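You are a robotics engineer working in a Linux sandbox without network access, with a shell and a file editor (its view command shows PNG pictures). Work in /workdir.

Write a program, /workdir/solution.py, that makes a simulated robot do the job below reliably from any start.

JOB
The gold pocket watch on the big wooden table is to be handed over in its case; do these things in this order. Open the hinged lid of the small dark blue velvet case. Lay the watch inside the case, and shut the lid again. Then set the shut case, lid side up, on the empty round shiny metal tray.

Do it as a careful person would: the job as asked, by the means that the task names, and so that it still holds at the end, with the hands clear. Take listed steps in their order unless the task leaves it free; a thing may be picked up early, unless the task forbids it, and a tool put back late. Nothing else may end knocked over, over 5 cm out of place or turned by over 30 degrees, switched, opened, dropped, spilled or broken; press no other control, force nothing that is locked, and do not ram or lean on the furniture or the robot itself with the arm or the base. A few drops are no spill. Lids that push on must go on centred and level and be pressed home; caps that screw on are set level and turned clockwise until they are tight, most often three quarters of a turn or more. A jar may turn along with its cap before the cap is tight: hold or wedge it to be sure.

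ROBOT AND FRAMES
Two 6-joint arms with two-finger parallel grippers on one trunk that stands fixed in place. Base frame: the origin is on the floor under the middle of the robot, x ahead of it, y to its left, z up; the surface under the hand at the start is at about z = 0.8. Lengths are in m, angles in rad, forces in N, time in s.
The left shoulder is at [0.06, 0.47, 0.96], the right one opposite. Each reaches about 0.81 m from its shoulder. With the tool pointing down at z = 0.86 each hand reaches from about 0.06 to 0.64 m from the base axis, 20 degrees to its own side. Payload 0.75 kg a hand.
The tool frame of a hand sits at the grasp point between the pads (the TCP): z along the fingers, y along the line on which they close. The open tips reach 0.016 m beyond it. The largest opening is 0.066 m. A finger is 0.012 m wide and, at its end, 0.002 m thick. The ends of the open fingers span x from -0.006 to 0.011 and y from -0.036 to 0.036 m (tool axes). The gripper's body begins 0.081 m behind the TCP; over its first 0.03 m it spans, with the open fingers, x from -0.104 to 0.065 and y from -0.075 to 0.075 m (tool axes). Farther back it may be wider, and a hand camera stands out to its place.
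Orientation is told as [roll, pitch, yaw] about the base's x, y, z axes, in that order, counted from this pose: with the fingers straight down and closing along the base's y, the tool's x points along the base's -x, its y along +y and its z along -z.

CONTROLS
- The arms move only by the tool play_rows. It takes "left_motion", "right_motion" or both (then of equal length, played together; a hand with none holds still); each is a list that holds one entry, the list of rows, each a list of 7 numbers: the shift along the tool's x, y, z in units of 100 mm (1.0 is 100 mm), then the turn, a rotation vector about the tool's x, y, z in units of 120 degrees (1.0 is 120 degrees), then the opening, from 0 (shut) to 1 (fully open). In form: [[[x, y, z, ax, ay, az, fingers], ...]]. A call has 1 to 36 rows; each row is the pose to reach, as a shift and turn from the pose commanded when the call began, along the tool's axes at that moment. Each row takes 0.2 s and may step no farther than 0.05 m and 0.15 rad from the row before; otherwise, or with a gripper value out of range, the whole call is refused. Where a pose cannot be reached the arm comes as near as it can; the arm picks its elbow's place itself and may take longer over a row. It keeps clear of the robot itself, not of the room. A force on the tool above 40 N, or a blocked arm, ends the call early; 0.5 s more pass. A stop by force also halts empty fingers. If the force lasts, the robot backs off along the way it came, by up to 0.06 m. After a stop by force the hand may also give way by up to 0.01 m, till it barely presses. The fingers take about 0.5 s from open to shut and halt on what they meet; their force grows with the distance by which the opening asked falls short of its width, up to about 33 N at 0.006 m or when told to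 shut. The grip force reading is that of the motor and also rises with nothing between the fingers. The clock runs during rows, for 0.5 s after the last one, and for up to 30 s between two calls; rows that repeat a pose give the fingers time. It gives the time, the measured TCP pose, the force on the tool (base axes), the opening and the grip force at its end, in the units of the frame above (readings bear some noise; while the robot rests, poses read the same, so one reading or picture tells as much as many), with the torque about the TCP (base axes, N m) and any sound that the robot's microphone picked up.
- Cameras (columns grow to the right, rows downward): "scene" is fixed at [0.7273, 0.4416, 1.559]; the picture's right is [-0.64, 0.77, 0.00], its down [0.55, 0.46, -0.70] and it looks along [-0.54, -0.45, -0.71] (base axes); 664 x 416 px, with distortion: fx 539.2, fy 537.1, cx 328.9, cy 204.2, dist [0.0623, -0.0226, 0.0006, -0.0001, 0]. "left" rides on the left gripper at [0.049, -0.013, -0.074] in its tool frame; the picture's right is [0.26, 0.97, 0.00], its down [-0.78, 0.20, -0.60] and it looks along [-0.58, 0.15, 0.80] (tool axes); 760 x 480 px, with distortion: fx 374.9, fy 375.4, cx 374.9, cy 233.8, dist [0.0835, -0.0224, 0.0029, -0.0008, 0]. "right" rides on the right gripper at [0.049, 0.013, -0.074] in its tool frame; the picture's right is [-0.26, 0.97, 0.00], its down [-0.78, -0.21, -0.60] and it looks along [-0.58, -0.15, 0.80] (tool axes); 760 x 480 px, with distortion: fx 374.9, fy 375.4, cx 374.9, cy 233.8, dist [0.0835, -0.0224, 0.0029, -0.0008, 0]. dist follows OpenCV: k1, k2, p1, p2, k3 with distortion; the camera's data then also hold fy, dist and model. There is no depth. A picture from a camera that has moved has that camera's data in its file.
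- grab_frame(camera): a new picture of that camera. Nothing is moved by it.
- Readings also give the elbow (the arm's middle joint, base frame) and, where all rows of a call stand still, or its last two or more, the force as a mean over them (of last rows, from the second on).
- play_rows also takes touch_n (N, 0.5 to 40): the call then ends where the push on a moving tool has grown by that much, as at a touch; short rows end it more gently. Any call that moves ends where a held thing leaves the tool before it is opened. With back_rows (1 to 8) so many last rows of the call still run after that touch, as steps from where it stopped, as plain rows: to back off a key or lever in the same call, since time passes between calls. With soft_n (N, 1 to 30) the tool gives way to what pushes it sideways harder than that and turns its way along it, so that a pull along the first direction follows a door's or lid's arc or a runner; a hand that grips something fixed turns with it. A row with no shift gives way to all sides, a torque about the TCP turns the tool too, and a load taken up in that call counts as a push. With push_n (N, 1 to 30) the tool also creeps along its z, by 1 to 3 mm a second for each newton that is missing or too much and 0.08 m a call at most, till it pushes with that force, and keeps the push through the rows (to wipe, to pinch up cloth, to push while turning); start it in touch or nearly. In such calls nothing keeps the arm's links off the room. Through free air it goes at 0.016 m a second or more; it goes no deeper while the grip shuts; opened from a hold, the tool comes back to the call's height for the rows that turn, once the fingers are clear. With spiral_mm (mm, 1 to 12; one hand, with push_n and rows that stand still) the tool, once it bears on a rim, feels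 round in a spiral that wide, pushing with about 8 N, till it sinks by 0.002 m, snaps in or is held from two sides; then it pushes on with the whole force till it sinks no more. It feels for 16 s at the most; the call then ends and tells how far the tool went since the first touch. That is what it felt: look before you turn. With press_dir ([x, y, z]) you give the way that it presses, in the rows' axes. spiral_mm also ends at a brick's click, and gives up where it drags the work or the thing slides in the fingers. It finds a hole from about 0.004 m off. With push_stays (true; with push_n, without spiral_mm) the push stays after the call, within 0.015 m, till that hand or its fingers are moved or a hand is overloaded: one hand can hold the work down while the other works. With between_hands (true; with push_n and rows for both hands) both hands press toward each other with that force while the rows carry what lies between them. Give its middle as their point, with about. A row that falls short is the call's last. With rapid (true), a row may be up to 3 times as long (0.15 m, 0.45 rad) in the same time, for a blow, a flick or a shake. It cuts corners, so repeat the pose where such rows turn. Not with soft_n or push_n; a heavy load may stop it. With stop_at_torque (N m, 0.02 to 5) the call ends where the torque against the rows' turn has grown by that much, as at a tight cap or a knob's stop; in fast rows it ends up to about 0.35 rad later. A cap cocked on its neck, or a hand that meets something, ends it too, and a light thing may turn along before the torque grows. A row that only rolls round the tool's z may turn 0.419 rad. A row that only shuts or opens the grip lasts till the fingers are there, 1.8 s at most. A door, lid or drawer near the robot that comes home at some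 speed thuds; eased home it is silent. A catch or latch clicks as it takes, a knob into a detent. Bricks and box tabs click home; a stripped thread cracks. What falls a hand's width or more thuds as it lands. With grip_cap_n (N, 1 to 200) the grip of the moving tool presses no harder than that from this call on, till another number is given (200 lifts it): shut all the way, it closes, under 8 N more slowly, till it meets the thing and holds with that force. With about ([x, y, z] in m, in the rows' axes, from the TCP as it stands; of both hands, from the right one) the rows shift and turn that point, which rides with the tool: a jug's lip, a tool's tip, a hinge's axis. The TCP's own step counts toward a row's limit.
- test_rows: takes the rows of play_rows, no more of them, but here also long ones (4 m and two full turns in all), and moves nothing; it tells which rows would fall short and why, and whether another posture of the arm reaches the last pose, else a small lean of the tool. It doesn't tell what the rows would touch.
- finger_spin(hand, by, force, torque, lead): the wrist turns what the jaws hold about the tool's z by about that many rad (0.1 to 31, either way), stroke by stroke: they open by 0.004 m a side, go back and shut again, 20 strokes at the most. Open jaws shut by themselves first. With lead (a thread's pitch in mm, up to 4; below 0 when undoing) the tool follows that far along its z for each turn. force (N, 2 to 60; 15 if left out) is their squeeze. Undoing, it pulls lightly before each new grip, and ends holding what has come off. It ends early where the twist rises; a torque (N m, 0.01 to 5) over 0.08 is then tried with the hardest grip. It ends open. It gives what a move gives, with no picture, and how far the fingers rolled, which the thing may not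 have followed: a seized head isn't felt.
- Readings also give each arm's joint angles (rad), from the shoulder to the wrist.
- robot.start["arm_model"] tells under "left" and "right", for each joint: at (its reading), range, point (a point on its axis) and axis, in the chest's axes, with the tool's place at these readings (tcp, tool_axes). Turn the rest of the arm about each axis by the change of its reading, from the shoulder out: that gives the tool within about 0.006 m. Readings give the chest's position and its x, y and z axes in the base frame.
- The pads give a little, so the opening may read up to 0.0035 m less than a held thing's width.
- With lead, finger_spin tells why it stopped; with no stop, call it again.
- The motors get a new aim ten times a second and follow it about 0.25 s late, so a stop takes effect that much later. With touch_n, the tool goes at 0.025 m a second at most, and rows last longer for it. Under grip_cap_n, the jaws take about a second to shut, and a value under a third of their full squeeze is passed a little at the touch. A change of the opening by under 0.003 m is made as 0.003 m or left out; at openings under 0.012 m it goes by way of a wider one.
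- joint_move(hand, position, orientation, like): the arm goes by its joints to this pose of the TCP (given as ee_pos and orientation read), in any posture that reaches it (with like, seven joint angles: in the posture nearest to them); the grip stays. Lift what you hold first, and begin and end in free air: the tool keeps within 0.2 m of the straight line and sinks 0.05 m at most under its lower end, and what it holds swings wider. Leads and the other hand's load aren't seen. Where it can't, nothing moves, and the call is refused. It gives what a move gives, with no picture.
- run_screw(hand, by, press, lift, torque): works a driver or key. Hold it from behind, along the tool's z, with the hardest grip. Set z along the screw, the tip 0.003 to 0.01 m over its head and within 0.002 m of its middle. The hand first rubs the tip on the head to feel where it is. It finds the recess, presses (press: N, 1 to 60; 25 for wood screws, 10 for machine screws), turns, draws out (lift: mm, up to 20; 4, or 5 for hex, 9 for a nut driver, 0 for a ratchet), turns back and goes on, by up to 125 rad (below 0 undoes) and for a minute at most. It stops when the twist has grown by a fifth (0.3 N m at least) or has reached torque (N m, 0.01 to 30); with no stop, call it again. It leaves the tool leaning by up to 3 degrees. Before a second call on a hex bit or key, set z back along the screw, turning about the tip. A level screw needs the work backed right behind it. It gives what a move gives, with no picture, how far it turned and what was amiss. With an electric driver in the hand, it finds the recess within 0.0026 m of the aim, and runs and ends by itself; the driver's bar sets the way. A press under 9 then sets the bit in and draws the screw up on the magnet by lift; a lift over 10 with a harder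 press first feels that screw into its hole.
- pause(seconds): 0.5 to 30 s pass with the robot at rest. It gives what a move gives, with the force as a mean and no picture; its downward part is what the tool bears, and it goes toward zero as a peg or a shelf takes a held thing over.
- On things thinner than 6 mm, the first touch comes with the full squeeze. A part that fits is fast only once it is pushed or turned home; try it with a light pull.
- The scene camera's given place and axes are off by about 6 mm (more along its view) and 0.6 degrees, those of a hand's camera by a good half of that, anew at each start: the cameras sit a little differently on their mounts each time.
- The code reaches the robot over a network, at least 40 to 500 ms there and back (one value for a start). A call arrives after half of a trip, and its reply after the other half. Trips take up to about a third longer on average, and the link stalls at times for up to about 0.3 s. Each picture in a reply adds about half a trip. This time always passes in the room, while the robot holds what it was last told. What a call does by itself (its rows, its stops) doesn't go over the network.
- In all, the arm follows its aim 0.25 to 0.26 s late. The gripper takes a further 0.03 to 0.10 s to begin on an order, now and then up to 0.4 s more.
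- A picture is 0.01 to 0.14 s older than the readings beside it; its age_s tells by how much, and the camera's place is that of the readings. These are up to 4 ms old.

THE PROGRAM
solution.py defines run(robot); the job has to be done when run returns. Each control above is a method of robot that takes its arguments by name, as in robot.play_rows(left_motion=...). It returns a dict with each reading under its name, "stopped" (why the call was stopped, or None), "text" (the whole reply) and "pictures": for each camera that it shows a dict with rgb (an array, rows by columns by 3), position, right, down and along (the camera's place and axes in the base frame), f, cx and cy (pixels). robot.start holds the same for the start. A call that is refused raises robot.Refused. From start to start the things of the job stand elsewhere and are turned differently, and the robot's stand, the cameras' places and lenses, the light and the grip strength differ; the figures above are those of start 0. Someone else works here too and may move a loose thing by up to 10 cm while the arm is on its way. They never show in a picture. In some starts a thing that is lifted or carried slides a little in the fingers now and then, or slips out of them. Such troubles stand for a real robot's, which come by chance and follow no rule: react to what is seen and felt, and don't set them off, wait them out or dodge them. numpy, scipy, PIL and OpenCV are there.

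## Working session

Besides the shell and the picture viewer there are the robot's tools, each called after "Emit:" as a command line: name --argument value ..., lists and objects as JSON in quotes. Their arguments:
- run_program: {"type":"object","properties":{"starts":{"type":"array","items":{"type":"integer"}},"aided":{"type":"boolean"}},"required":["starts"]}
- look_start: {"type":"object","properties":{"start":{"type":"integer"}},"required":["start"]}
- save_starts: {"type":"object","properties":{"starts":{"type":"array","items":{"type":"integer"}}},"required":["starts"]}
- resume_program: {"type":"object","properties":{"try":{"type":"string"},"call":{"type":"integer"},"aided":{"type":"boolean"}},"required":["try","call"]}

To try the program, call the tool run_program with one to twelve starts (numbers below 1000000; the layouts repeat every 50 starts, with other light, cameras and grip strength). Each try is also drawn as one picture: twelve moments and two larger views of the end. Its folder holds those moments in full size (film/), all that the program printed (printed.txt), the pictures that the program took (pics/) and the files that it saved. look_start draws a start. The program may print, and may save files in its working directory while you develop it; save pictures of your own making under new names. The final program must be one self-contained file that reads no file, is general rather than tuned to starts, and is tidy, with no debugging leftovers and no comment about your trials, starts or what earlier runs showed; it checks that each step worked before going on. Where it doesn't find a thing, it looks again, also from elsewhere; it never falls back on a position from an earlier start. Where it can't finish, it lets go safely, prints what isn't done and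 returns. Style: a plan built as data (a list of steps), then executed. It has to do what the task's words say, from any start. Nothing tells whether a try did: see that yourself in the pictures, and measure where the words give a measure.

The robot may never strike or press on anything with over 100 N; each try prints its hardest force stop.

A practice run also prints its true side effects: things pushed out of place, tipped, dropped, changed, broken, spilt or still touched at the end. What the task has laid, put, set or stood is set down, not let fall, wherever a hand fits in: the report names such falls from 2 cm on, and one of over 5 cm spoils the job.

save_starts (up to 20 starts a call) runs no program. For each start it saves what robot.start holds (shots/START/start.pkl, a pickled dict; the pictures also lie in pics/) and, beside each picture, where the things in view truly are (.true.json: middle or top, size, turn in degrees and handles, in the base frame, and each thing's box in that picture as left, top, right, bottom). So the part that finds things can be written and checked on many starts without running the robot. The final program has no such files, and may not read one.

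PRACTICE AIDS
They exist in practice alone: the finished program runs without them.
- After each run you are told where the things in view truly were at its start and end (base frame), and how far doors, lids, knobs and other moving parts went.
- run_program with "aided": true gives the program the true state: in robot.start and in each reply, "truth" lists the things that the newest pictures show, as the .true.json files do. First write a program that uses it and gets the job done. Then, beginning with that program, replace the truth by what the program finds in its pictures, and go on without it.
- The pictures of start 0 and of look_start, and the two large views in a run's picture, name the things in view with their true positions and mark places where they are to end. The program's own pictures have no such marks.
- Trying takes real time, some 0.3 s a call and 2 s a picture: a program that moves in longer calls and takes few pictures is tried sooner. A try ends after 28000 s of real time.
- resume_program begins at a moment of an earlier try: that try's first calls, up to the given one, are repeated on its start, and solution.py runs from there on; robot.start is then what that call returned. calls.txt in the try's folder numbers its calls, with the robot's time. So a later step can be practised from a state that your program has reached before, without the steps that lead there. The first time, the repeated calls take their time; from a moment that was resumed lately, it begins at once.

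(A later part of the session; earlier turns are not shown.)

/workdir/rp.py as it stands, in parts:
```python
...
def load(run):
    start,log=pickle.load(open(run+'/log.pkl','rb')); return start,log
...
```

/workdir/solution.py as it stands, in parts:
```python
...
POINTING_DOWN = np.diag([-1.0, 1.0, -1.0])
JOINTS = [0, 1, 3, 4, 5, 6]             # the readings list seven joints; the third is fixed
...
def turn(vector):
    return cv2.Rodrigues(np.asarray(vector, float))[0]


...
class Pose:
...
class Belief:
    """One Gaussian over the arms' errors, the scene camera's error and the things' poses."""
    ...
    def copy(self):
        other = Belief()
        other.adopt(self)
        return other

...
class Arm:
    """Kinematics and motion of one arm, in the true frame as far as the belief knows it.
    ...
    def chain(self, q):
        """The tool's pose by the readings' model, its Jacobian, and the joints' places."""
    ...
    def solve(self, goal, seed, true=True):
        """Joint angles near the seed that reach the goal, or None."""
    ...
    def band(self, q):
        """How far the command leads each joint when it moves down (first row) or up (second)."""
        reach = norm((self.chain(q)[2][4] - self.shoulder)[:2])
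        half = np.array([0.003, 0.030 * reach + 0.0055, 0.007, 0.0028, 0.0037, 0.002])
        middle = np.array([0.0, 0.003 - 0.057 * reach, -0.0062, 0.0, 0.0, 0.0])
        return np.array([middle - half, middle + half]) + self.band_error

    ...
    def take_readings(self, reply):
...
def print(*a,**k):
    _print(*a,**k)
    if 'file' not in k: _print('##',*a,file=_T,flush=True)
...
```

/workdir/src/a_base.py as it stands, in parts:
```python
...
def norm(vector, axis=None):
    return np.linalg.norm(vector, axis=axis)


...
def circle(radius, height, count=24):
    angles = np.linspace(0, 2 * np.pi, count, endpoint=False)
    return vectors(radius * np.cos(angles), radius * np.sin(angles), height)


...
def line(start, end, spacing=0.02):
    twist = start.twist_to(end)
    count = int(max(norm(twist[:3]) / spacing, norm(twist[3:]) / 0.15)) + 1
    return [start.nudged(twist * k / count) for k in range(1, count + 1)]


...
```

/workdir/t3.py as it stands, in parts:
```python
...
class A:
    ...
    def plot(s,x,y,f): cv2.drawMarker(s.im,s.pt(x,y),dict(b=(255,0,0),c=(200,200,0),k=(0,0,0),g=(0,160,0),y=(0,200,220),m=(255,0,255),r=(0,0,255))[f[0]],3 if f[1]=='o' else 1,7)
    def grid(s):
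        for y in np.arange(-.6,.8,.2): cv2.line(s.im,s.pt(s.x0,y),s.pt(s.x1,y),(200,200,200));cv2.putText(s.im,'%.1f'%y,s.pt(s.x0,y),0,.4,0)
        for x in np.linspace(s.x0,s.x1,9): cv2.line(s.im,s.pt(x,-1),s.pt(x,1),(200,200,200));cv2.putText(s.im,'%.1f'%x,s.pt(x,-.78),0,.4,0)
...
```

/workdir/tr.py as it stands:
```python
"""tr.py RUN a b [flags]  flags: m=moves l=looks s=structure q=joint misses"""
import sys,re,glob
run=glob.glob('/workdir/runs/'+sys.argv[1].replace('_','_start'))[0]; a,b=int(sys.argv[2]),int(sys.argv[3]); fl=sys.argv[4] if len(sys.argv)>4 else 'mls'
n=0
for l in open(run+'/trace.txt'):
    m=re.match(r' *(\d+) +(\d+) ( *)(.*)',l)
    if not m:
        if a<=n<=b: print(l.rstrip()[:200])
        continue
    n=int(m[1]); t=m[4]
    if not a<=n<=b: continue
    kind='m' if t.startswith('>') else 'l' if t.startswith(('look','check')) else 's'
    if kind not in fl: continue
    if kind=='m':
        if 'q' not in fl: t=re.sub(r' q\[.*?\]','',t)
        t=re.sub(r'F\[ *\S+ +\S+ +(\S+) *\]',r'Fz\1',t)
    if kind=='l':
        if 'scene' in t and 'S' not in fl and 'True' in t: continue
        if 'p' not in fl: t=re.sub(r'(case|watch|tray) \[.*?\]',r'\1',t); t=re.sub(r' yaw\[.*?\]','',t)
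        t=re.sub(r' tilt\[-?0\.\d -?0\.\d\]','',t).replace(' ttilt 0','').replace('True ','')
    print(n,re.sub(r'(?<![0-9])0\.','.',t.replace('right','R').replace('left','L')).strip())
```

```bash
cd /workdir; python3 tr.py 014_15 140 175 lsmq; cat audit.py | head -60
```

```text
140 > R [379.2 -48.4 803.3][149.9 .2] miss[-.3 -.5 .3] q[-1.1 -2.7 4.1 2.8 -1.3 .9] Fz3.7
141 check R  .99/.83/.2 case lid[-.1] ERR[-2.4 3.4 -.8] [-.2] tlid -.0 grip[-.3 -23.8 4.0][-90.0 .3] w59.7
141 let_go
142 grip (.066,) -> 65.9 f .2
143 > R [380.3 -47.2 849.2][150.2 .4] miss[.9 .7 1.1] q[-.1 -.4 -3.1 -1.2 -.9 -1.4] Fz-8.8
144 look R .99/1.00/1.0 case lid[-.1] ERR[-2.7 3.5 -.1] [-.1] tlid -.0
145 > R [380.2 -46.5 920.5][150.5 .2] miss[-.2 .7 .8] q[.8 .6 -3.7 .8 2.0 -4.3] Fz-9.7
145 move case cost 1.2 L grip[.0 -17.0 7.0][-90.0 24.0] to[432.9 221.1 804.0][285.0] final True (.0s)
145 pick case L
145 close_in L case
145 hover L
146 > R [282.3 -459.8 1047.7][177.6 .8] miss[-.4 .5 -.2] q[6.9 1.3 -.5 -5.2 2.7 9.1] Fz5.8
147 > L [339.2 -26.9 918.1][150.0 23.2] miss[-1.7 -.3 -1.9] q[-.6 5.8 -7.6 14.2 10.8 -5.9] Fz-.5
148 look L .99/.95/1.3 case lid[-.1] ERR[-2.2 2.7 -.1] [-.0] tlid -.0
149 > L [356.4 -38.4 875.0][150.1 23.6] miss[-1.6 -1.0 -1.9] q[-.5 2.4 .4 13.0 -3.8 -1.5] Fz1.6
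150 look L 1.00/.91/.7 case lid[-.1] ERR[-2.0 2.4 -.1] [.0] tlid -.0
151 > L [368.5 -45.1 845.2][149.9 23.4] miss[-1.2 -.8 -1.8] q[-1.9 4.1 -4.2 17.5 1.4 -10.0] Fz2.7
152 look L .99/.97/.5 case lid[-.1] ERR[-1.9 2.3 -.1] [.0] tlid -.0
153 > L [369.3 -45.8 845.8][150.1 23.8] miss[-.5 -1.4 -1.2] q[-1.3 3.5 -3.4 11.4 -3.3 -3.5] Fz-2.9
154 look L .98/.93/.6 case lid[-.0] ERR[-2.0 2.1 -.1] [.0] tlid -.0
155 > L [368.2 -44.9 846.0][150.1 23.6] miss[-1.5 -.5 -.9] q[.8 2.0 -2.4 7.9 3.5 -2.0] Fz-4.6
156 look L .99/.96/.4 case lid[-.0] ERR[-2.1 2.2 -.1] [.0] tlid -.0
157 > L [368.0 -46.1 845.9][150.1 23.5] miss[-1.6 -1.6 -1.1] q[-1.5 2.4 -2.9 19.5 -2.4 -7.5] Fz-5.4
158 look L .99/.96/.5 case lid[-.0] ERR[-1.9 2.1 -.1] [.1] tlid -.0
159 > L [385.5 -64.2 839.2][149.9 26.4] miss[-.2 -10.0 32.1] q[6.7 -43.1 -17.1 6.1 7.6 .5] Fz19.8
160 look L .02/.59/.7 .25/.62/5.9 .93/.93/5.4 .99/.93/.5 .99/.93/.5 case lid[.0] ERR[-1.4 2.3 -.0] [179.6] tlid -.0
## set the case on the tray: the case is not as it was
160 recover
161 > L [358.8 -24.6 919.0][150.0 13.2] miss[-1.8 -.4 -.9] q[1.2 -5.2 12.5 5.1 -9.9 3.4] Fz-9.2
162 find_tab
162 move case cost 1.7 L grip[.0 -17.0 7.9][-90.0 36.0] to[432.7 220.2 804.0][285.0] final True (.0s)
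162 pick case L
162 close_in L case
162 hover L
163 > L [331.9 -27.7 918.1][148.5 35.5] miss[-.1 -1.8 -1.9] q[-3.9 5.9 -6.7 21.9 -4.8 -12.0] Fz-1.5
164 look L .99/.82/.5 case lid[.0] ERR[-1.6 3.2 -.1] [.5] tlid -.0
165 > L [358.0 -44.1 879.2][148.9 35.6] miss[-.4 -1.7 1.4] q[-2.0 1.5 -11.0 23.5 5.2 -8.0] Fz1.9
166 look L .99/.86/.5 case lid[.0] ERR[-1.6 3.2 -.1] [.5] tlid -.0
167 > L [377.1 -56.5 849.5][148.7 35.9] miss[.0 -2.6 1.6] q[-1.2 2.6 -11.5 17.8 .9 -6.6] Fz2.3
168 look L .98/.91/.6 case lid[.0] ERR[-1.5 3.1 -.1] [.5] tlid -.0
169 > L [375.8 -55.3 848.0][148.8 35.6] miss[-1.3 -1.4 .1] q[1.3 2.7 -8.1 14.1 6.3 -3.4] Fz-4.7
170 look L .99/.95/.9 case lid[.0] ERR[-1.6 3.0 -.1] [.5] tlid -.0
171 > L [375.6 -55.0 847.3][148.5 35.5] miss[-1.4 -1.1 -.5] q[-.5 1.5 -4.4 19.4 1.1 -11.5] Fz-5.1
172 look L .98/.97/.6 case lid[.0] ERR[-1.8 3.2 -.1] [.5] tlid -.0
173 > L [375.0 -54.2 845.5][148.5 35.5] miss[-1.8 -.4 -2.4] q[-.4 1.7 2.0 15.4 -4.9 -6.0] Fz-4.7
174 look L .96/1.00/.4 case lid[.0] ERR[-1.7 3.1 -.1] [.5] tlid -.0
175 > L [399.5 -70.5 807.7][148.7 35.7] miss[-2.2 -1.2 -.2] q[2.2 .5 -2.6 12.4 2.2 -1.6] Fz4.5
"""audit.py RUNPREFIX: anomalies per try"""
import sys,re,glob,numpy as np
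for run in sorted(glob.glob(f'runs/{sys.argv[1]}_start*'),key=lambda s:int(s.split('start')[1])):
    L=open(run+'/trace.txt').read().split('\n'); out=[]; ctx=''; n=0; F=0; picks=''; low=[];tilts=[]
    for l in L:
        m=re.match(r' *(\d+) +(\d+) ( *)(.*)',l)
        if not m:
            if l.startswith('##') and 'Done' not in l and 'calls' not in l: out.append(f'{n}:{l[3:].split(": ",1)[-1][:45]}')
            if '!!' in l and ('near' in l or ctx!='swing_lid'): out.append(f'{n}:'+l.strip()[3:].split(' ',1)[1][:30])
            continue
        n=int(m[1]); t=m[4]; w=t.split()
        if w[0] in('swing_lid','pick','lift','carry','set_down','let_go','recover'): ctx=w[0]
        if w[0]=='pick': picks+=w[1][0]+w[2][0].upper()+' '
        if w[0]=='>':
            f=np.linalg.norm(np.array(re.search(r'F\[(.*?)\]',t)[1].split(),float)); F=max(F,f)
        if w[0] in('look','check'):
            sh=[float(x) for x in re.findall(r'(\d\.\d\d)/\d\.\d\d/',t)]; nm=re.search(r'(case|watch|tray) \[',t)[1]
            if w[2]=='False' or (w[2] not in('None',) and sh and max(sh)<.75 and nm!='tray'): low.append(f"{n}{w[1][0]}{nm[0]}{'F' if w[2]=='False' else ''}{max(sh or [0]):.2f}".replace('0.','.'))
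            k=re.search(r'ttilt (\d+)',t)
            if k and int(k[1])>=4: tilts.append(f'{n}{nm[0]}{k[1]}')
            e=re.search(r'ERR\[(.*?)\]( \[(.*?)\])?',t)
            if e and w[1]!='scene' and w[2]!='None' and w[2]!='False' and (np.linalg.norm(np.array(e[1].split(),float))>14 or abs(float(e[3] or 0))>8): out.append(f'{n}:{nm} ERR{e[1]} {e[3]}')
    print(run[5:].replace('start',''),picks,f'F{F:.0f}','|','; '.join(out),'| low',' '.join(low),'| tilt',' '.join(tilts))
```

```bash
cd /workdir; cat > an9.py <<'E'
import pickle,glob,sys,numpy as np
src=open('solution.py').read().split('# ---- DEV')[0]; exec(src)
class R: pass
rows=[]
for run in sorted(glob.glob('runs/01[234]_start*')):
    start,log=pickle.load(open(run+'/log.pkl','rb'))
    r=R(); r.start=start; b=Belief(); arms={s:Arm(r,s,b) for s in('left','right')}
    cmd={s:None for s in arms}; cq={}
    for name,k,rep in log:
        if name=='joint_move':
            s=k['hand']; cmd[s]=Pose(k['position'],Rotation.from_euler('xyz',k['orientation']).as_matrix()@POINTING_DOWN); arms[s].take_readings(rep); cq[s]=np.array(k['like'])[JOINTS]; continue
        if name!='play_rows': continue
        s='left' if 'left_motion' in k else 'right'; a=arms[s]; before=a.q.copy(); a.take_readings(rep)
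        if rep['stopped'] or cmd[s] is None: cmd[s]=None; continue
        m=np.array(k[s+'_motion'][0]); cs=[]; seed=cq[s]
        for row in m:
            p=cmd[s]@Pose(row[:3]*.1,turn(row[3:6]*np.radians(120))); seed=a.solve(p,seed,False)
            if seed is None: break
            cs.append(seed)
        cmd[s]=p
        if seed is None: cmd[s]=None; continue
        cq[s]=seed
        cs=np.array(cs); d=np.zeros(6)
        if len(cs)<5 or 'grip_cap_n' in k: continue
        d=cs[-1]-cs[max(1,len(cs)-5)]; mono=np.sign(d)==np.sign(a.q-before)
        tool,J,pts=a.chain(a.q)
        rows.append(dict(run=run,side=s,q=a.q.copy(),lead=cs[-1]-a.q,dir=np.sign(d)*mono*(np.abs(a.q-before)>.01),R=tool.R,p=tool.p,J=J,pts=pts,w=a.width,f=rep[s+'_finger_force']))
pickle.dump(rows,open('v/band.pkl','wb')); print(len(rows))
E
time python3 an9.py
cat > an10.py <<'E'
import pickle,numpy as np
np.set_printoptions(precision=2,suppress=True,linewidth=200)
rows=pickle.load(open('v/band.pkl','rb'))
rows=[r for r in rows if r['f']<3]
for k in range(6):
    X=[];Y=[];RUN=[]
    for r in rows:
        if r['dir'][k]==0: continue
        ax=r['J'][3:,k]; g=np.cross(np.array([0,0,1.]),ax)  # moment = lever . g
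        w=r['pts'][4]
        mom=[r['R'][:,2]@g, r['R'][:,0]@g, (w-r['pts'][k])@g, (r['pts'][2]-r['pts'][k])@g*(k<2)]
        X.append([1,r['dir'][k]]+mom+[r['dir'][k]*abs(mom[0]),r['dir'][k]*abs(mom[2])]); Y.append(1000*r['lead'][k]); RUN.append(r['run']+r['side'])
    X=np.array(X);Y=np.array(Y);RUN=np.array(RUN); w=np.ones(len(Y))
    for _ in range(10):
        c=np.linalg.solve(X.T@(X*w[:,None])+1e-3*np.eye(X.shape[1]),X.T@(w*Y)); e=Y-X@c; w=1/(1+(e/4)**2)
    print(k,len(Y),c,'res',np.percentile(np.abs(e),[50,90,99]),'sd X',X.std(0))
    if k in(3,4):
        out=[]
        for u in sorted(set(RUN)):
            m=RUN==u
            if m.sum()>25 and X[m,2].std()>.08: out.append(np.linalg.lstsq(X[m][:,:3],Y[m],rcond=None)[0])
        out=np.array(out); print('  per run',len(out),np.percentile(out,[0,10,50,90,100],axis=0).T)
E
python3 an10.py
```

```text
2133
0 1014 [0.03 2.75 0.   0.   0.   0.   0.   0.  ] res [1.22 3.71 9.03] sd X [0. 1. 0. 0. 0. 0. 0. 0.]
1 1206 [-1.49  5.89  2.91 -0.34 39.52 19.43  0.92 28.84] res [ 1.98  5.07 10.51] sd X [0.   0.99 0.18 0.6  0.1  0.1  0.18 0.43]
2 1243 [ 0.21  4.54 -0.11  0.18 22.9   0.   -0.37 10.79] res [ 2.82  7.4  14.24] sd X [0.   1.   0.19 0.6  0.02 0.   0.19 0.28]
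3 809 [ 0.2   1.88  7.86 -0.09  0.35  0.    2.87 -1.42] res [ 1.87  4.49 12.89] sd X [0.   1.   0.25 0.65 0.   0.   0.25 0.  ]
  per run 6 [[-2.25 -1.11  0.32  0.5   0.51]
 [ 1.06  1.57  2.35  2.85  3.18]
 [ 7.51  7.66  9.75 19.25 27.33]]
4 1290 [ 0.12  4.09  4.34 -0.26  0.    0.   -0.76  0.  ] res [ 2.65  6.55 10.71] sd X [0.   0.99 0.19 0.61 0.   0.   0.19 0.  ]
  per run 29 [[-2.68 -1.22  0.06  1.1   1.81]
 [ 2.59  2.92  3.89  4.84  5.35]
 [ 0.64  1.68  4.9   8.4  12.42]]
5 951 [-0.02  3.16 -0.38 -6.74 -1.15  0.    0.58 -0.85] res [ 2.55  7.1  12.61] sd X [0.   1.   0.   0.05 0.   0.   0.   0.  ]
real	0m10.862s
user	0m10.019s
sys	0m0.723s
```

```bash
cd /workdir; cat > an11.py <<'E'
import pickle,numpy as np,cv2
rows=pickle.load(open('v/band.pkl','rb'))
import matplotlib; matplotlib.use('Agg'); import matplotlib.pyplot as P
f,A=P.subplots(2,2,figsize=(14,9))
for j,k in enumerate((3,4)):
  for held in (0,1):
    for r in rows:
        if (r['f']>3)!=held: continue
        ax=r['J'][3:,k]; g=np.cross(np.array([0,0,1.]),ax); m=r['R'][:,2]@g
        A[j,held].plot(m,1000*r['lead'][k],'x' if r['run'].endswith('start15') else '.',c={1:'r',-1:'b',0:'0.6'}[int(r['dir'][k])],ms=4)
    A[j,held].set_ylim(-35,35); A[j,held].grid()
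P.tight_layout(); P.savefig('v/a.png',dpi=70)
E
python3 an11.py
```

```text
Traceback (most recent call last):
  File "/workdir/an11.py", line 3, in <module>
    import matplotlib; matplotlib.use('Agg'); import matplotlib.pyplot as P
    ^^^^^^^^^^^^^^^^^
ModuleNotFoundError: No module named 'matplotlib'
```

```bash
cd /workdir; cat > an11.py <<'E'
import pickle,numpy as np,cv2
rows=pickle.load(open('v/band.pkl','rb'))
im=np.full((800,1200,3),255,'u1')
for j,k in enumerate((3,4)):
  for held in (0,1):
    def px(m,l): return int(600*held+300+m*330),int(400*j+200-l*5.5)
    for l in range(-30,31,10): cv2.line(im,px(-.85,l),px(.85,l),(200,200,200) if l else (0,0,0)); cv2.putText(im,str(l),px(-.9,l),0,.4,(0,0,0))
    for m in np.arange(-.8,.81,.2): cv2.line(im,px(m,-33),px(m,33),(220,220,220))
    for r in rows:
        if (r['f']>3)!=held: continue
        ax=r['J'][3:,k]; g=np.cross(np.array([0,0,1.]),ax); m=r['R'][:,2]@g
        c={1:(0,0,255),-1:(255,0,0),0:(150,150,150)}[int(r['dir'][k])]
        cv2.circle(im,px(m,1000*r['lead'][k]),4 if r['run'].endswith('014_start15') and r['side']=='left' else 1,c,1)
cv2.imwrite('v/a.png',im)
E
python3 an11.py
```

```text
(no output)
```

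View /workdir/v/a.png

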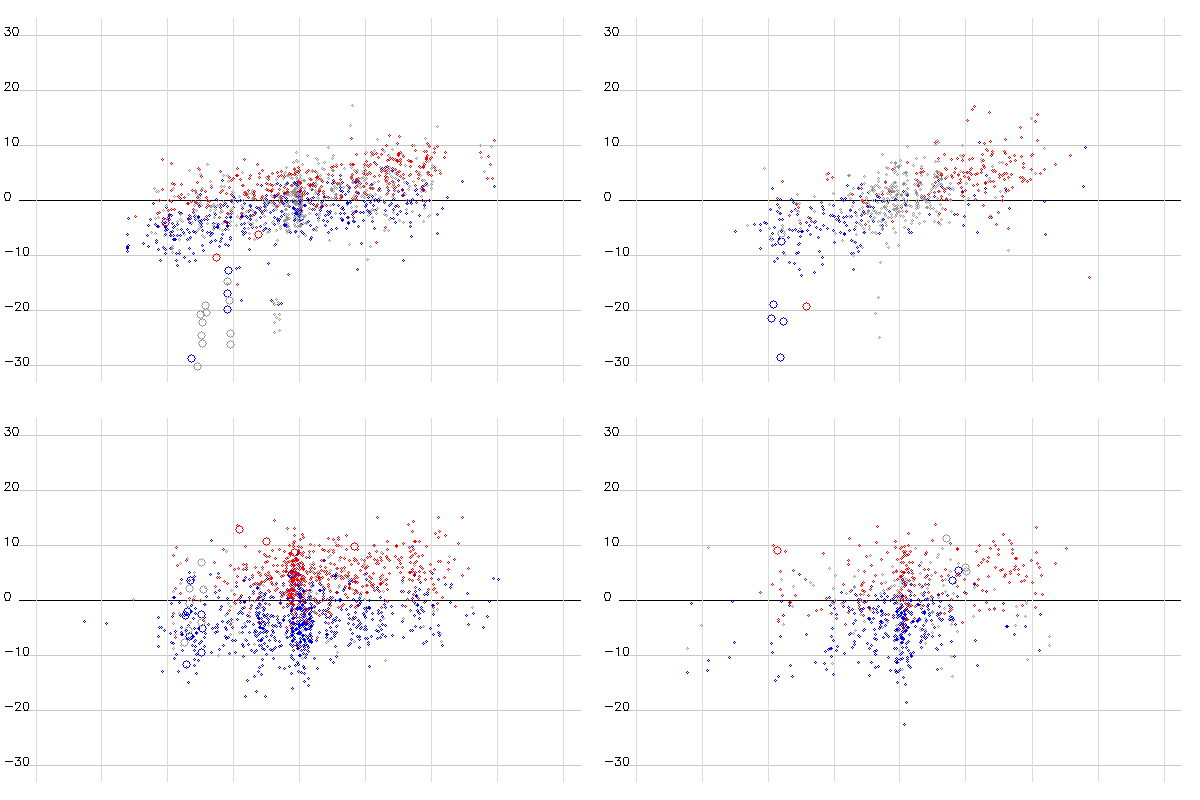

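```bash
cd /workdir; cat > an12.py <<'E'
import pickle,numpy as np
np.set_printoptions(precision=2,suppress=True,linewidth=200)
rows=pickle.load(open('v/band.pkl','rb'))
for r in rows:
    k=3; ax=r['J'][3:,k]; g=np.cross(np.array([0,0,1.]),ax); m=r['R'][:,2]@g
    if abs(1000*r['lead'][k]-8*m)>12.5: print(r['run'][5:],r['side'][0],r['q'],np.round(1000*r['lead']).astype(int),r['p'],f"{np.linalg.norm(r['pts'][4]-r['pts'][1]):.3f}",r['f'])
E
python3 an12.py; python3 -c "
import pickle,numpy as np
s=pickle.load(open('runs/014_start15/log.pkl','rb'))[0]; print(np.array(s['arm_model']['left']['range']).round(2))"
```

```text
012_start9 r [ 0.72 -0.06  2.27  0.45  0.63  2.22] [ -6 -29   7  15 -11 -15] [ 0.29 -0.2   0.9 ] 0.308 9.4
013_start15 l [ 1.02  0.52  1.31 -0.07  0.91  0.21] [  7 -14  -9 -19  -8  10] [ 0.37 -0.01  0.93] 0.514 0.0
013_start15 l [ 1.01  0.64  1.25 -0.09  0.85  0.23] [ -1 -11 -15 -19  -3  10] [ 0.38 -0.02  0.89] 0.524 0.1
013_start15 l [ 1.01  0.74  1.18 -0.09  0.83  0.24] [ -2 -18  -6 -19  -8   4] [ 0.39 -0.04  0.86] 0.535 0.0
013_start15 l [ 1.01  0.74  1.18 -0.09  0.83  0.23] [  1 -58   5 -24  -9  10] [ 0.39 -0.04  0.86] 0.535 0.2
013_start15 l [ 1.01  0.86  1.09 -0.09  0.79  0.23] [  0 -18  -9 -22  -1   9] [ 0.4  -0.05  0.82] 0.546 0.0
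013_start15 l [ 1.01  0.86  1.08 -0.09  0.81  0.24] [  5 -60   1 -21  -3   5] [ 0.4  -0.05  0.82] 0.548 0.0
013_start15 l [ 1.01  0.83  1.04 -0.08  0.9   0.22] [  7 -73  -2 -25  -3  12] [ 0.4  -0.05  0.85] 0.553 24.9
013_start15 l [ 1.01  0.83  1.03 -0.08  0.91  0.23] [  6 -67 -10 -18   5   5] [ 0.4  -0.05  0.85] 0.554 25.5
013_start15 l [ 1.02  0.73  1.12 -0.09  0.91  0.25] [  7 -66  14 -21  -7   8] [ 0.39 -0.04  0.88] 0.543 0.1
013_start15 l [ 1.01  0.72  0.9  -0.03  1.33  0.2 ] [  1 -17  -7 -14   4   4] [ 0.37 -0.02  0.93] 0.569 0.2
013_start15 l [ 1.04  0.54  1.28 -0.11  0.94  0.28] [  7 -54  -2 -18   1  12] [ 0.36 -0.01  0.93] 0.519 0.1
013_start15 l [ 1.03  0.65  1.22 -0.11  0.88  0.28] [  0 -16  -8 -19  -6   5] [ 0.38 -0.03  0.89] 0.528 0.0
013_start15 l [ 1.03  0.74  1.16 -0.11  0.85  0.27] [  0 -20   3 -21 -11  11] [ 0.39 -0.04  0.86] 0.537 0.0
013_start15 l [ 1.03  0.74  1.17 -0.11  0.83  0.28] [  1 -60   2 -19   0  12] [ 0.39 -0.04  0.86] 0.535 0.1
013_start15 l [ 1.03  0.74  1.17 -0.11  0.85  0.28] [  6 -60  -8 -22   2  11] [ 0.39 -0.04  0.86] 0.535 0.3
013_start15 l [ 1.03  0.74  1.16 -0.11  0.85  0.28] [  6 -17  -3 -24  -6  11] [ 0.39 -0.04  0.86] 0.536 0.0
013_start15 l [ 1.03  0.86  1.07 -0.11  0.82  0.28] [ -2 -18  -4 -21 -10   4] [ 0.4  -0.05  0.82] 0.548 0.0
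013_start15 l [ 1.02  0.88  1.04 -0.1   0.83  0.26] [  0 -15  -8 -18   2   4] [ 0.4  -0.06  0.82] 0.553 0.1
013_start15 l [ 1.02  0.84  1.   -0.1   0.91  0.25] [  6 -70  -7 -21  -4   9] [ 0.4  -0.06  0.85] 0.557 26.6
013_start15 l [ 0.35  0.34  1.85  0.52  0.9  -1.54] [ -1 -55 -10 -11   1  11] [0.43 0.25 0.86] 0.410 0.0
013_start15 l [ 0.44  0.26  1.67  0.2   1.15 -1.2 ] [  6 -54 -14 -13   5   8] [0.43 0.25 0.93] 0.448 0.0
013_start16 l [ 0.86  0.91  0.95  0.69  1.21 -1.65] [  5  28   8 -14 -23 -15] [ 0.35 -0.05  0.85] 0.563 26.3
013_start19 r [ 0.59  0.07  2.12  0.36  0.58 -0.78] [ -5 -32   2  17  -8 -15] [ 0.37 -0.21  0.9 ] 0.348 0.1
013_start19 r [ 0.8   0.33  2.03 -0.73  0.42  0.19] [ -4  14  -9 -15  -6  21] [ 0.41 -0.19  0.84] 0.368 0.1
013_start19 r [ 0.78  0.34  2.01 -0.68  0.41  0.09] [ -2   6 -11 -18  -5  17] [ 0.42 -0.19  0.84] 0.372 0.0
013_start20 r [ 0.88  0.86  1.1  -0.35  0.77  0.73] [ -2  -8 -13 -15  -8   9] [ 0.49 -0.02  0.82] 0.545 0.0
013_start22 r [0.87 0.22 1.95 0.4  0.76 2.02] [ -8 -38   5  17 -10 -18] [ 0.29 -0.11  0.89] 0.388 8.9
014_start15 l [ 1.14  0.55  1.25 -0.27  1.02  0.72] [  5 -10  -8 -17 -10   8] [ 0.34 -0.02  0.93] 0.524 0.0
014_start15 l [ 1.12  0.67  1.19 -0.28  0.95  0.74] [  1 -11 -11 -20  -3   8] [ 0.36 -0.04  0.89] 0.532 0.2
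014_start15 l [ 1.1   0.76  1.14 -0.28  0.92  0.73] [  3 -15  -7 -24  -5  11] [ 0.37 -0.04  0.86] 0.540 0.0
014_start15 l [ 1.1   0.76  1.14 -0.29  0.92  0.73] [  7 -53  -3 -18   7  10] [ 0.37 -0.05  0.86] 0.540 0.0
014_start15 l [ 1.11  0.76  1.14 -0.29  0.93  0.73] [  6 -54   0 -15   2   8] [ 0.37 -0.04  0.86] 0.540 0.1
014_start15 l [ 1.1   0.76  1.14 -0.28  0.92  0.73] [  2 -56   2 -26  -4  14] [ 0.37 -0.05  0.86] 0.540 0.0
014_start15 l [ 1.2   0.47  1.47 -0.54  0.76  0.98] [ 10 -52   5 -29   4  17] [ 0.33 -0.03  0.93] 0.487 0.0
014_start15 l [ 1.16  0.6   1.38 -0.54  0.71  0.97] [  2 -13  -6 -30  -7  13] [ 0.36 -0.04  0.89] 0.503 0.0
014_start15 l [ 1.14  0.7   1.3  -0.55  0.68  0.96] [  1 -15  -5 -25  -2   6] [ 0.38 -0.05  0.86] 0.516 0.0
014_start15 l [ 1.14  0.71  1.3  -0.55  0.68  0.96] [  5 -54   9 -21   2   9] [ 0.37 -0.05  0.86] 0.516 0.1
014_start15 l [ 1.14  0.71  1.3  -0.55  0.68  0.95] [  1 -54   7 -26  -6  17] [ 0.37 -0.05  0.86] 0.515 0.0
014_start15 l [ 1.14  0.71  1.31 -0.55  0.67  0.96] [  6 -56   5 -22  -1  12] [ 0.37 -0.05  0.86] 0.514 0.1
014_start15 l [ 1.11  0.85  1.17 -0.54  0.66  0.94] [ -1 -16  -5 -19  -3   4] [ 0.4  -0.07  0.82] 0.536 0.2
014_start15 l [ 1.11  0.85  1.16 -0.54  0.66  0.93] [ -2 -61  13 -20  -8   0] [ 0.4  -0.07  0.82] 0.536 0.0
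014_start15 l [ 1.11  0.81  1.15 -0.48  0.72  0.87] [  7 -67 -12 -19   9   5] [ 0.4  -0.07  0.85] 0.538 25.7
014_start15 l [ 0.99  0.51  1.72 -0.8   0.75  1.58] [  0 -61   4 -22   3  11] [0.41 0.11 0.85] 0.438 25.2
014_start15 l [ 0.88  0.35  1.98 -0.89  0.75  1.81] [  1 -52   0 -19  11  12] [0.41 0.21 0.85] 0.380 25.1
014_start15 l [ 0.88  0.39  1.99 -0.94  0.71  1.88] [  1 -16   8 -29   4  20] [0.41 0.21 0.84] 0.379 24.9
014_start15 l [ 0.88  0.41  2.   -0.98  0.68  1.92] [  2  -4   4 -22   5  17] [0.41 0.21 0.83] 0.377 25.1
014_start24 r [ 0.43  0.18  2.26  0.72  0.56 -1.66] [ -8   3   5  17  -7 -13] [ 0.35 -0.26  0.83] 0.310 9.4
014_start28 l [ 0.56  0.47  1.73  0.48  0.8  -1.37] [ -4  -4   3  16 -10 -12] [0.42 0.16 0.84] 0.436 26.6
[[-3.05  3.05]
 [-1.82  1.22]
 [ 0.    0.  ]
 [ 0.03  3.11]
 [-3.05  3.05]
 [-1.83  2.2 ]
 [-3.05  3.05]]
```

```bash
cd /workdir; cat > an13.py <<'E'
import pickle,glob,sys,numpy as np
src=open('solution.py').read().split('# ---- DEV')[0]; exec(src)
np.set_printoptions(precision=1,suppress=True,linewidth=200)
class R: pass
for run in sorted(glob.glob('runs/01[234]_start*')):
    start,log=pickle.load(open(run+'/log.pkl','rb'))
    r=R(); r.start=start; b=Belief(); out=''
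    for s in('left','right'):
        a=Arm(r,s,b); D=[];P=[]
        for name,k,rep in log:
            if name!='play_rows' or s+'_motion' not in k: continue
            a.take_readings(rep); rough=np.array(rep[s+'_joint angles'])[JOINTS]
            ex=a.solve(a.read_pose,rough,False); 
            if ex is None: out+=' None'; continue
            D.append(ex-rough); P.append(norm(a.chain(rough)[0].p-a.read_pose.p))
        D=np.array(D); out+=f' | {s[0]} max {1000*np.abs(D).max():.1f} over {(np.abs(D).max(1)>.01).sum()}/{len(D)} mm {1000*max(P):.1f}'
    print(run[5:],out)
E
python3 an13.py; python3 -c "
import pickle,numpy as np
s=pickle.load(open('runs/014_start15/log.pkl','rb'))[0]; m=s['arm_model']['left']
for k in m: print(k,m[k])
print(s['left_joint angles'],s['left_ee_pos'],s['left_orientation'])"
```

```text
012_start10  | l max 3.3 over 0/19 mm 1.1 | r max 3.3 over 0/69 mm 1.1
012_start11  | l max 5.6 over 0/17 mm 1.1 | r max 5.2 over 0/62 mm 1.3
012_start12  | l max 2.9 over 0/15 mm 0.9 | r max 3.6 over 0/62 mm 1.1
012_start5  | l max 2.9 over 0/17 mm 1.0 | r max 2.9 over 0/68 mm 1.0
012_start6  | l max 2.9 over 0/17 mm 1.1 | r max 5.1 over 0/78 mm 1.1
012_start7  | l max 1.6 over 0/1 mm 0.4 | r max 4.1 over 0/63 mm 1.1
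012_start8  | l max 0.5 over 0/1 mm 0.2 | r max 4.0 over 0/61 mm 1.2
012_start9  | l max 1.5 over 0/1 mm 0.4 | r max 5.5 over 0/77 mm 1.0
013_start13  | l max 2.1 over 0/1 mm 0.7 | r max 3.2 over 0/47 mm 0.8
013_start14  | l max 3.4 over 0/17 mm 1.0 | r max 3.3 over 0/67 mm 1.2
013_start15  | l max 3.6 over 0/32 mm 1.1 | r max 3.0 over 0/74 mm 1.1
013_start16  | l max 3.3 over 0/27 mm 1.2 | r max 3.7 over 0/63 mm 1.1
013_start17  | l max 2.0 over 0/1 mm 0.4 | r max 3.8 over 0/64 mm 1.1
013_start18  | l max 2.7 over 0/16 mm 1.0 | r max 5.6 over 0/66 mm 1.2
013_start19  | l max 3.0 over 0/1 mm 0.9 | r max 5.1 over 0/66 mm 1.2
013_start2  | l max 3.7 over 0/17 mm 0.9 | r max 3.7 over 0/68 mm 1.0
013_start20  | l max 1.4 over 0/1 mm 0.3 | r max 3.5 over 0/89 mm 1.3
013_start21  | l max 2.6 over 0/15 mm 1.1 | r max 3.6 over 0/81 mm 1.2
013_start22  | l max 1.1 over 0/1 mm 0.2 | r max 3.4 over 0/55 mm 1.1
013_start23  | l max 2.8 over 0/25 mm 0.9 | r max 3.3 over 0/56 mm 0.9
014_start13  | l max 2.8 over 0/15 mm 0.9 | r max 3.4 over 0/77 mm 1.0
014_start15  | l max 3.8 over 0/29 mm 0.9 | r max 3.3 over 0/75 mm 1.3
014_start19  | l max 2.9 over 0/16 mm 0.8 | r max 8.0 over 0/59 mm 1.1
014_start24  | l max 3.6 over 0/1 mm 0.8 | r max 4.0 over 0/61 mm 1.1
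014_start25  | l max 3.4 over 0/23 mm 1.2 | r max 3.8 over 0/91 mm 1.0
014_start26  | l max 3.2 over 0/15 mm 1.0 | r max 4.5 over 0/66 mm 1.1
014_start27  | l max 3.2 over 0/17 mm 1.3 | r max 6.4 over 0/79 mm 1.3
014_start28  | l max 3.7 over 0/16 mm 1.1 | r max 4.2 over 0/83 mm 1.1
014_start29  | l max 3.7 over 0/15 mm 0.9 | r max 6.3 over 0/72 mm 1.1
014_start30  | l max 3.3 over 0/17 mm 1.3 | r max 4.2 over 0/63 mm 0.9
014_start31  | l max 2.3 over 0/16 mm 0.8 | r max 4.0 over 0/69 mm 1.0
014_start32  | l max 2.6 over 0/1 mm 0.6 | r max 3.3 over 0/62 mm 1.1
at [0.96133, 0.55763, 0.0, 0.98751, -0.00017, 1.61129, 0.95958]
range [[-3.05433, 3.05433], [-1.81514, 1.22173], [0.0, 0.0], [0.03491, 3.10669], [-3.05433, 3.05433], [-1.8326, 2.19911], [-3.05433, 3.05433]]
point [[0.06, 0.47, -0.0481], [0.06, 0.47, 0.0], [0.06, 0.47, 0.0], [0.1798, 0.2984, 0.223], [0.2943, 0.1345, 0.2282], [0.3515, 0.0525, 0.2307], [0.3506, 0.0538, 0.126]]
axis [[0.0, 0.0, -1.0], [0.8199, 0.5725, 0.0], [0.0, 0.0, 0.0], [0.8199, 0.5725, 0.0], [-0.5723, 0.8197, -0.0256], [0.8199, 0.5725, 0.0002], [0.0083, -0.0123, 0.9999]]
slides [False, False, False, False, False, False, False]
tcp [0.3499, 0.055, 0.031]
tool_axes [[-1.0, 0.0008, 0.0075], [0.0009, 0.9999, 0.0123], [-0.0075, 0.0123, -0.9999]]
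[0.962, 0.559, 0.0, 0.988, 0.0, 1.611, 0.96] [0.3499, 0.055, 0.9909] [0.013, 0.007, 0.0]
```

```bash
cd /workdir; cat > an14.py <<'E'
import pickle,glob,sys,numpy as np
np.set_printoptions(precision=4,suppress=True,linewidth=200)
for run in ['014_start15','013_start15','014_start13','014_start25','014_start28']:
    start,log=pickle.load(open('runs/'+run+'/log.pkl','rb'))
    print(run,start['left_ee_pos'],start['left_orientation'])
    for n,(name,k,rep) in enumerate(log):
        if name=='joint_move' and k['hand']=='left': print('  ',n+1,np.array(k['position']),np.array(k['orientation']),'->',rep['left_ee_pos'],rep['left_orientation'],rep['t'],rep['stopped'])
E
python3 an14.py; python3 tr.py 014_15 0 12 mq;  python3 tr.py 014_15 175 220 mq | grep L; head -5 runs/014_start15/calls.txt
python3 - <<'E'
import pickle,numpy as np
np.set_printoptions(precision=1,suppress=True,linewidth=200)
rows=pickle.load(open('/workdir/v/band.pkl','rb'))
D={}
for r in rows:
    ax=r['J'][3:,3]; g=np.cross(np.array([0,0,1.]),ax); m=r['R'][:,2]@g
    D.setdefault((r['run'][5:],r['side']),[]).append([1000*r['lead'][3]-8*m,1000*r['lead'][4],1000*r['lead'][5],1000*r['lead'][0]])
print(' '.join(f"{k[0][4:].replace('start','')}{k[1][0]}{np.mean(v,0)}" for k,v in D.items() if len(v)>8))
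E
```

```text
014_start15 [0.3499, 0.055, 0.9909] [0.013, 0.007, 0.0]
   2 [0.35   0.0549 1.0059] [-0.0134 -0.0114  0.0001] -> [0.3496, 0.0551, 0.9916] [0.014, 0.009, -0.002] 1.6 None
013_start15 [0.3499, 0.055, 0.9909] [0.013, 0.007, 0.0]
   2 [0.35   0.0549 1.0059] [-0.0134 -0.0114  0.0001] -> [0.3496, 0.0552, 0.9916] [0.014, 0.009, -0.002] 1.6 None
014_start13 [0.2875, 0.0394, 1.0679] [0.014, 0.006, 0.0]
   2 [0.2865 0.0413 1.0818] [-0.0135 -0.0085  0.    ] -> [0.2872, 0.0401, 1.068] [0.017, 0.007, 0.0] 2.0 None
014_start25 [0.2885, 0.0292, 1.0571] [0.014, 0.01, -0.002]
   2 [0.2876 0.0309 1.0715] [-0.0141 -0.0047 -0.0021] -> [0.2886, 0.0284, 1.0551] [0.014, 0.009, -0.002] 1.7 None
   187 [ 0.3411 -0.0889  0.8796] [-0.0061 -0.456  -1.5387] -> [0.3406, -0.085, 0.8581] [-0.021, -0.426, -1.532] 266.7 None
014_start28 [0.3434, 0.0867, 1.0227] [0.012, 0.009, 0.0]
   2 [0.3431 0.0872 1.0362] [-0.0126 -0.0092  0.    ] -> [0.3436, 0.0865, 1.0226] [0.011, 0.007, -0.002] 1.8 None
4 > R [286.3 -468.7 1048.5][179.9 1.4] miss[1.0 1.4 1.6] q[6.5 1.8 -6.7 -.2 2.5 7.7] Fz7.8
5 > L [284.8 470.5 1044.9][-179.8 1.4] miss[-.6 .6 -2.0] q[-4.4 -3.8 9.5 2.1 -8.3 -1.3] Fz6.4
8 > R [532.2 -186.4 918.1][-97.8 12.0] miss[.3 -1.3 -1.9] q[-2.6 1.8 2.9 .7 -1.6 -5.2] Fz-2.2
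10 > R [529.9 -171.7 875.3][-98.1 11.9] miss[-.4 -2.1 -.7] q[-3.7 -.8 3.8 2.3 3.0 .0] Fz4.2
12 > R [530.7 -161.5 845.6][-97.7 11.9] miss[-.7 1.3 -.4] q[4.9 -2.8 6.3 -6.6 -8.6 1.6] Fz4.8
175 > L [399.5 -70.5 807.7][148.7 35.7] miss[-2.2 -1.2 -.2] q[2.2 .5 -2.6 12.4 2.2 -1.6] Fz4.5
177 > L [400.6 -70.3 807.5][148.8 35.7] miss[-1.1 -1.2 -.4] q[.9 3.1 -7.3 13.6 4.9 1.8] Fz-4.5
181 > L [398.8 -68.9 833.9][148.6 34.9] miss[-2.0 1.1 -7.2] q[-2.0 7.0 5.9 18.1 -6.2 -4.3] Fz-11.3
184 > L [416.0 113.9 832.4][-178.6 34.4] miss[-2.0 1.2 -6.7] q[-2.5 8.9 4.0 14.8 -8.2 -6.1] Fz-9.
187 > L [413.2 215.6 836.4][-165.2 34.9] miss[-2.4 .5 -4.5] q[-1.1 5.0 4.8 12.2 -8.5 -5.6] Fz-9.5
190 > L [414.9 211.8 821.5][-165.1 35.0] miss[-.8 -3.2 -1.5] q[-.7 2.9 -6.2 21.8 -10.4 -13.5] Fz4.2
193 > L [415.8 211.3 813.1][-165.3 35.3] miss[-.0 -3.6 3.1] q[-.7 -9.3 -2.4 15.2 -12.1 -10.8] Fz10.2
196 > L [415.4 211.3 812.9][-165.6 36.0] miss[-.6 -3.6 4.1] q[5.9 -9.0 -1.3 .8 -1.2 -1.9] Fz8.1
199 > L [415.6 211.4 812.7][-165.5 36.1] miss[-.5 -3.5 4.8] q[6.4 -10.7 -.7 -.7 .7 .6] Fz11.8
203 > L [389.4 202.1 848.9][-165.3 35.9] miss[-.5 -2.5 -.1] q[2.5 .9 -2.6 2.9 -4.9 10.6] Fz-7.8
205 > L [388.4 200.9 920.3][-165.1 17.7] miss[-.3 -.9 .3] q[-2.1 -2.6 1.4 9.2 -5.9 -.5] Fz-8.5
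206 > L [283.1 469.6 1046.6][179.3 1.7] miss[-1.1 -1.9 -1.4] q[10.5 -.7 5.1 -2.3 .1 18.6] Fz4.3
1 0.8 s joint_move
2 1.6 s joint_move
3 1.6 s grab_frame
4 5.5 s play_rows
5 9.9 s play_rows
10r[ 0.1  1.3  0.  -0. ] 10l[ 0.3 -1.4  0.7  0.9] 11r[ 0.6 -1.3  0.2  0.3] 11l[-1.6  0.9  1.2 -0.3] 12r[ 0.2 -0.9 -0.3 -0.3] 12l[-2.4 -2.1  1.8 -0.8] 5r[ 0.3 -0.5 -0.6  0.2] 5l[-0.3 -0.8 -0.4 -1.3] 6r[ 0.9 -0.7 -0.7 -0.6] 6l[ 0.3 -2.4 -0.4  0.7] 7r[-0.4  0.   0.6  0. ] 8r[ 0.9  0.8  0.2 -0.5] 9r[ 0.4 -2.  -1.  -0.3] 13r[ 0.   1.5  0.2 -0.9] 14r[ 0.3  0.1 -0.6 -0.1] 14l[-0.7 -3.1  0.6 -0.8] 15r[ 0.9 -1.2 -0.2  0.1] 15l[-15.3  -2.6   5.6   1.7] 16r[ 0.8  1.  -0.3 -0.1] 16l[ 0.2 -1.3 -2.3  0. ] 17r[-0.4 -0.  -0.3 -0.3] 18r[ 0.7  1.5 -0.8 -0.1] 18l[-0.  -3.3  1.4  1.3] 19r[-0.2 -1.7  0.5 -0.4] 2r[-0.2  0.2 -0.8 -0.5] 2l[ 1.8 -1.4 -1.5 -0.6] 20r[-0.3 -0.7 -0.  -0.2] 21r[ 0.5  0.4 -0.7 -0.5] 21l[ 0.4 -4.2 -1.9 -1.2] 22r[ 0.7 -0.9 -1.7 -1.1] 23r[-0.5 -0.9  0.7  0.6] 23l[ 3.2  0.3 -2.5 -0.6] 13r[ 0.1 -0.1  0.5 -0.6] 13l[ 0.2 -2.3 -0.  -0.6] 15r[ 0.   0.   0.5 -0.2] 15l[-15.4   1.7   7.5   1.6] 19r[ 0.  -0.4  0.7 -0.2] 19l[ 0.1 -2.8 -1.4 -0. ] 24r[ 0.7 -0.3 -1.  -0.1] 25r[0.2 0.  0.3 0.3] 25l[-1.9 -1.5  4.   1.8] 26r[0.3 0.5 0.8 0.8] 26l[ 0.6 -0.9 -0.7 -0.3] 27r[-0.2  0.1  0.9  0.4] 27l[-0.4 -1.8 -0.6 -0.6] 28r[ 0.4 -1.4  0.6 -0.1] 28l[ 2.1  1.5 -2.1 -1. ] 29r[-0.7 -2.  -0.3 -0.3] 29l[ 0.6  0.1  0.6 -0.1] 30r[ 0.8 -0.2 -0.9 -0.2] 30l[-1.4 -2.7 -0.2 -1.4] 31r[ 0.3 -1.4 -0.2 -0.3] 31l[ 1.3 -1.  -2.1 -0. ] 32r[-0.7 -0.2  1.1  1. ]
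```

```bash
cd /workdir; sed -n 140,150p runs/014_start15/calls.txt; python3 - <<'E'
import pickle,numpy as np
np.set_printoptions(precision=4,suppress=True,linewidth=200)
start,log=pickle.load(open('runs/014_start15/log.pkl','rb'))
for n in (5,147,149):
    name,k,rep=log[n-1]; m=np.array(k['left_motion'][0]); print(n,len(m),m[-1],{a:b for a,b in rep.items() if a.startswith('left') or a in('t','stopped')}); print([a for a in rep])
E
ls runs/014_start15 | head -20 | tr '\n' ' '
```

```text
140 189.7 s play_rows
141 189.8 s grab_frame
142 191.2 s play_rows
143 193.6 s play_rows
144 193.7 s grab_frame
145 195.7 s play_rows
146 200.2 s play_rows
147 205.3 s play_rows
148 205.4 s grab_frame
149 207.5 s play_rows
150 207.6 s grab_frame
5 19 [ 0.6349  4.1508 -0.678  -0.007  -0.0171 -0.0008  1.    ] {'stopped': None, 't': 9.9, 'left_ee_pos': [0.2869, 0.4705, 1.0607], 'left_orientation': [-0.002, -0.025, 0.004], 'left_contact_force': [10.9, -1.3, 6.4], 'left_ft_torque': [-0.01, 0.39, 0.06], 'left_grip_width': 0.0659, 'left_finger_force': 0.1, 'left_joint angles': [-0.003, -0.454, 0.0, 2.009, 0.002, 1.562, -0.002], 'left_elbow': [-0.0182, 0.4701, 1.2561], "left joints allow a turn about the tool's z of": [2.967, -2.967]}
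['stopped', 't', 'left_ee_pos', 'left_orientation', 'left_contact_force', 'left_ft_torque', 'left_grip_width', 'left_finger_force', 'left_joint angles', 'left_elbow', 'right_ee_pos', 'right_orientation', 'right_contact_force', 'right_ft_torque', 'right_grip_width', 'right_finger_force', 'right_joint angles', 'right_elbow', "left joints allow a turn about the tool's z of", 'chest position', 'chest axes', 'truth']
147 23 [-0.449  -5.0009  1.2573  0.0658 -0.1804  0.2456  1.    ] {'stopped': None, 't': 205.3, 'left_ee_pos': [0.3359, -0.0249, 0.9335], 'left_orientation': [-0.004, -0.405, -0.522], 'left_contact_force': [-7.8, 17.0, -0.5], 'left_ft_torque': [0.35, 0.28, 0.11], 'left_grip_width': 0.0659, 'left_finger_force': 0.0, 'left_joint angles': [1.141, 0.552, 0.0, 1.246, -0.267, 1.023, 0.721], 'left_elbow': [0.146, 0.2811, 1.1841], "left joints allow a turn about the tool's z of": [3.665, -2.269]}
['stopped', 't', 'left_ee_pos', 'left_orientation', 'left_contact_force', 'left_ft_torque', 'left_grip_width', 'left_finger_force', 'left_joint angles', 'left_elbow', 'right_ee_pos', 'right_orientation', 'right_contact_force', 'right_ft_torque', 'right_grip_width', 'right_finger_force', 'right_joint angles', 'right_elbow', "left joints allow a turn about the tool's z of", 'chest position', 'chest axes', 'truth']
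149 7 [-0.0576  0.0292  0.5137 -0.0067 -0.004  -0.0084  1.    ] {'stopped': None, 't': 207.5, 'left_ee_pos': [0.3578, -0.0376, 0.8878], 'left_orientation': [-0.003, -0.414, -0.504], 'left_contact_force': [-8.6, 18.3, 1.6], 'left_ft_torque': [0.38, 0.25, 0.13], 'left_grip_width': 0.0659, 'left_finger_force': 0.2, 'left_joint angles': [1.117, 0.674, 0.0, 1.19, -0.284, 0.951, 0.738], 'left_elbow': [0.1618, 0.2601, 1.157], "left joints allow a turn about the tool's z of": [3.665, -2.269]}
['stopped', 't', 'left_ee_pos', 'left_orientation', 'left_contact_force', 'left_ft_torque', 'left_grip_width', 'left_finger_force', 'left_joint angles', 'left_elbow', 'right_ee_pos', 'right_orientation', 'right_contact_force', 'right_ft_torque', 'right_grip_width', 'right_finger_force', 'right_joint angles', 'right_elbow', "left joints allow a turn about the tool's z of", 'chest position', 'chest axes', 'truth']
calls.txt d003_scene_case.jpg d003_scene_tray.jpg d003_scene_watch.jpg d006_scene_case.jpg d006_scene_tray.jpg d006_scene_watch.jpg d007_scene_case.jpg d007_scene_tray.jpg d007_scene_watch.jpg d009_right_case.jpg d011_right_case.jpg d013_right_case.jpg d015_right_case.jpg d017_right_case.jpg d019_right_case.jpg d021_right_case.jpg d023_right_case.jpg d025_right_case.jpg d028_right_case.jpg 
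```

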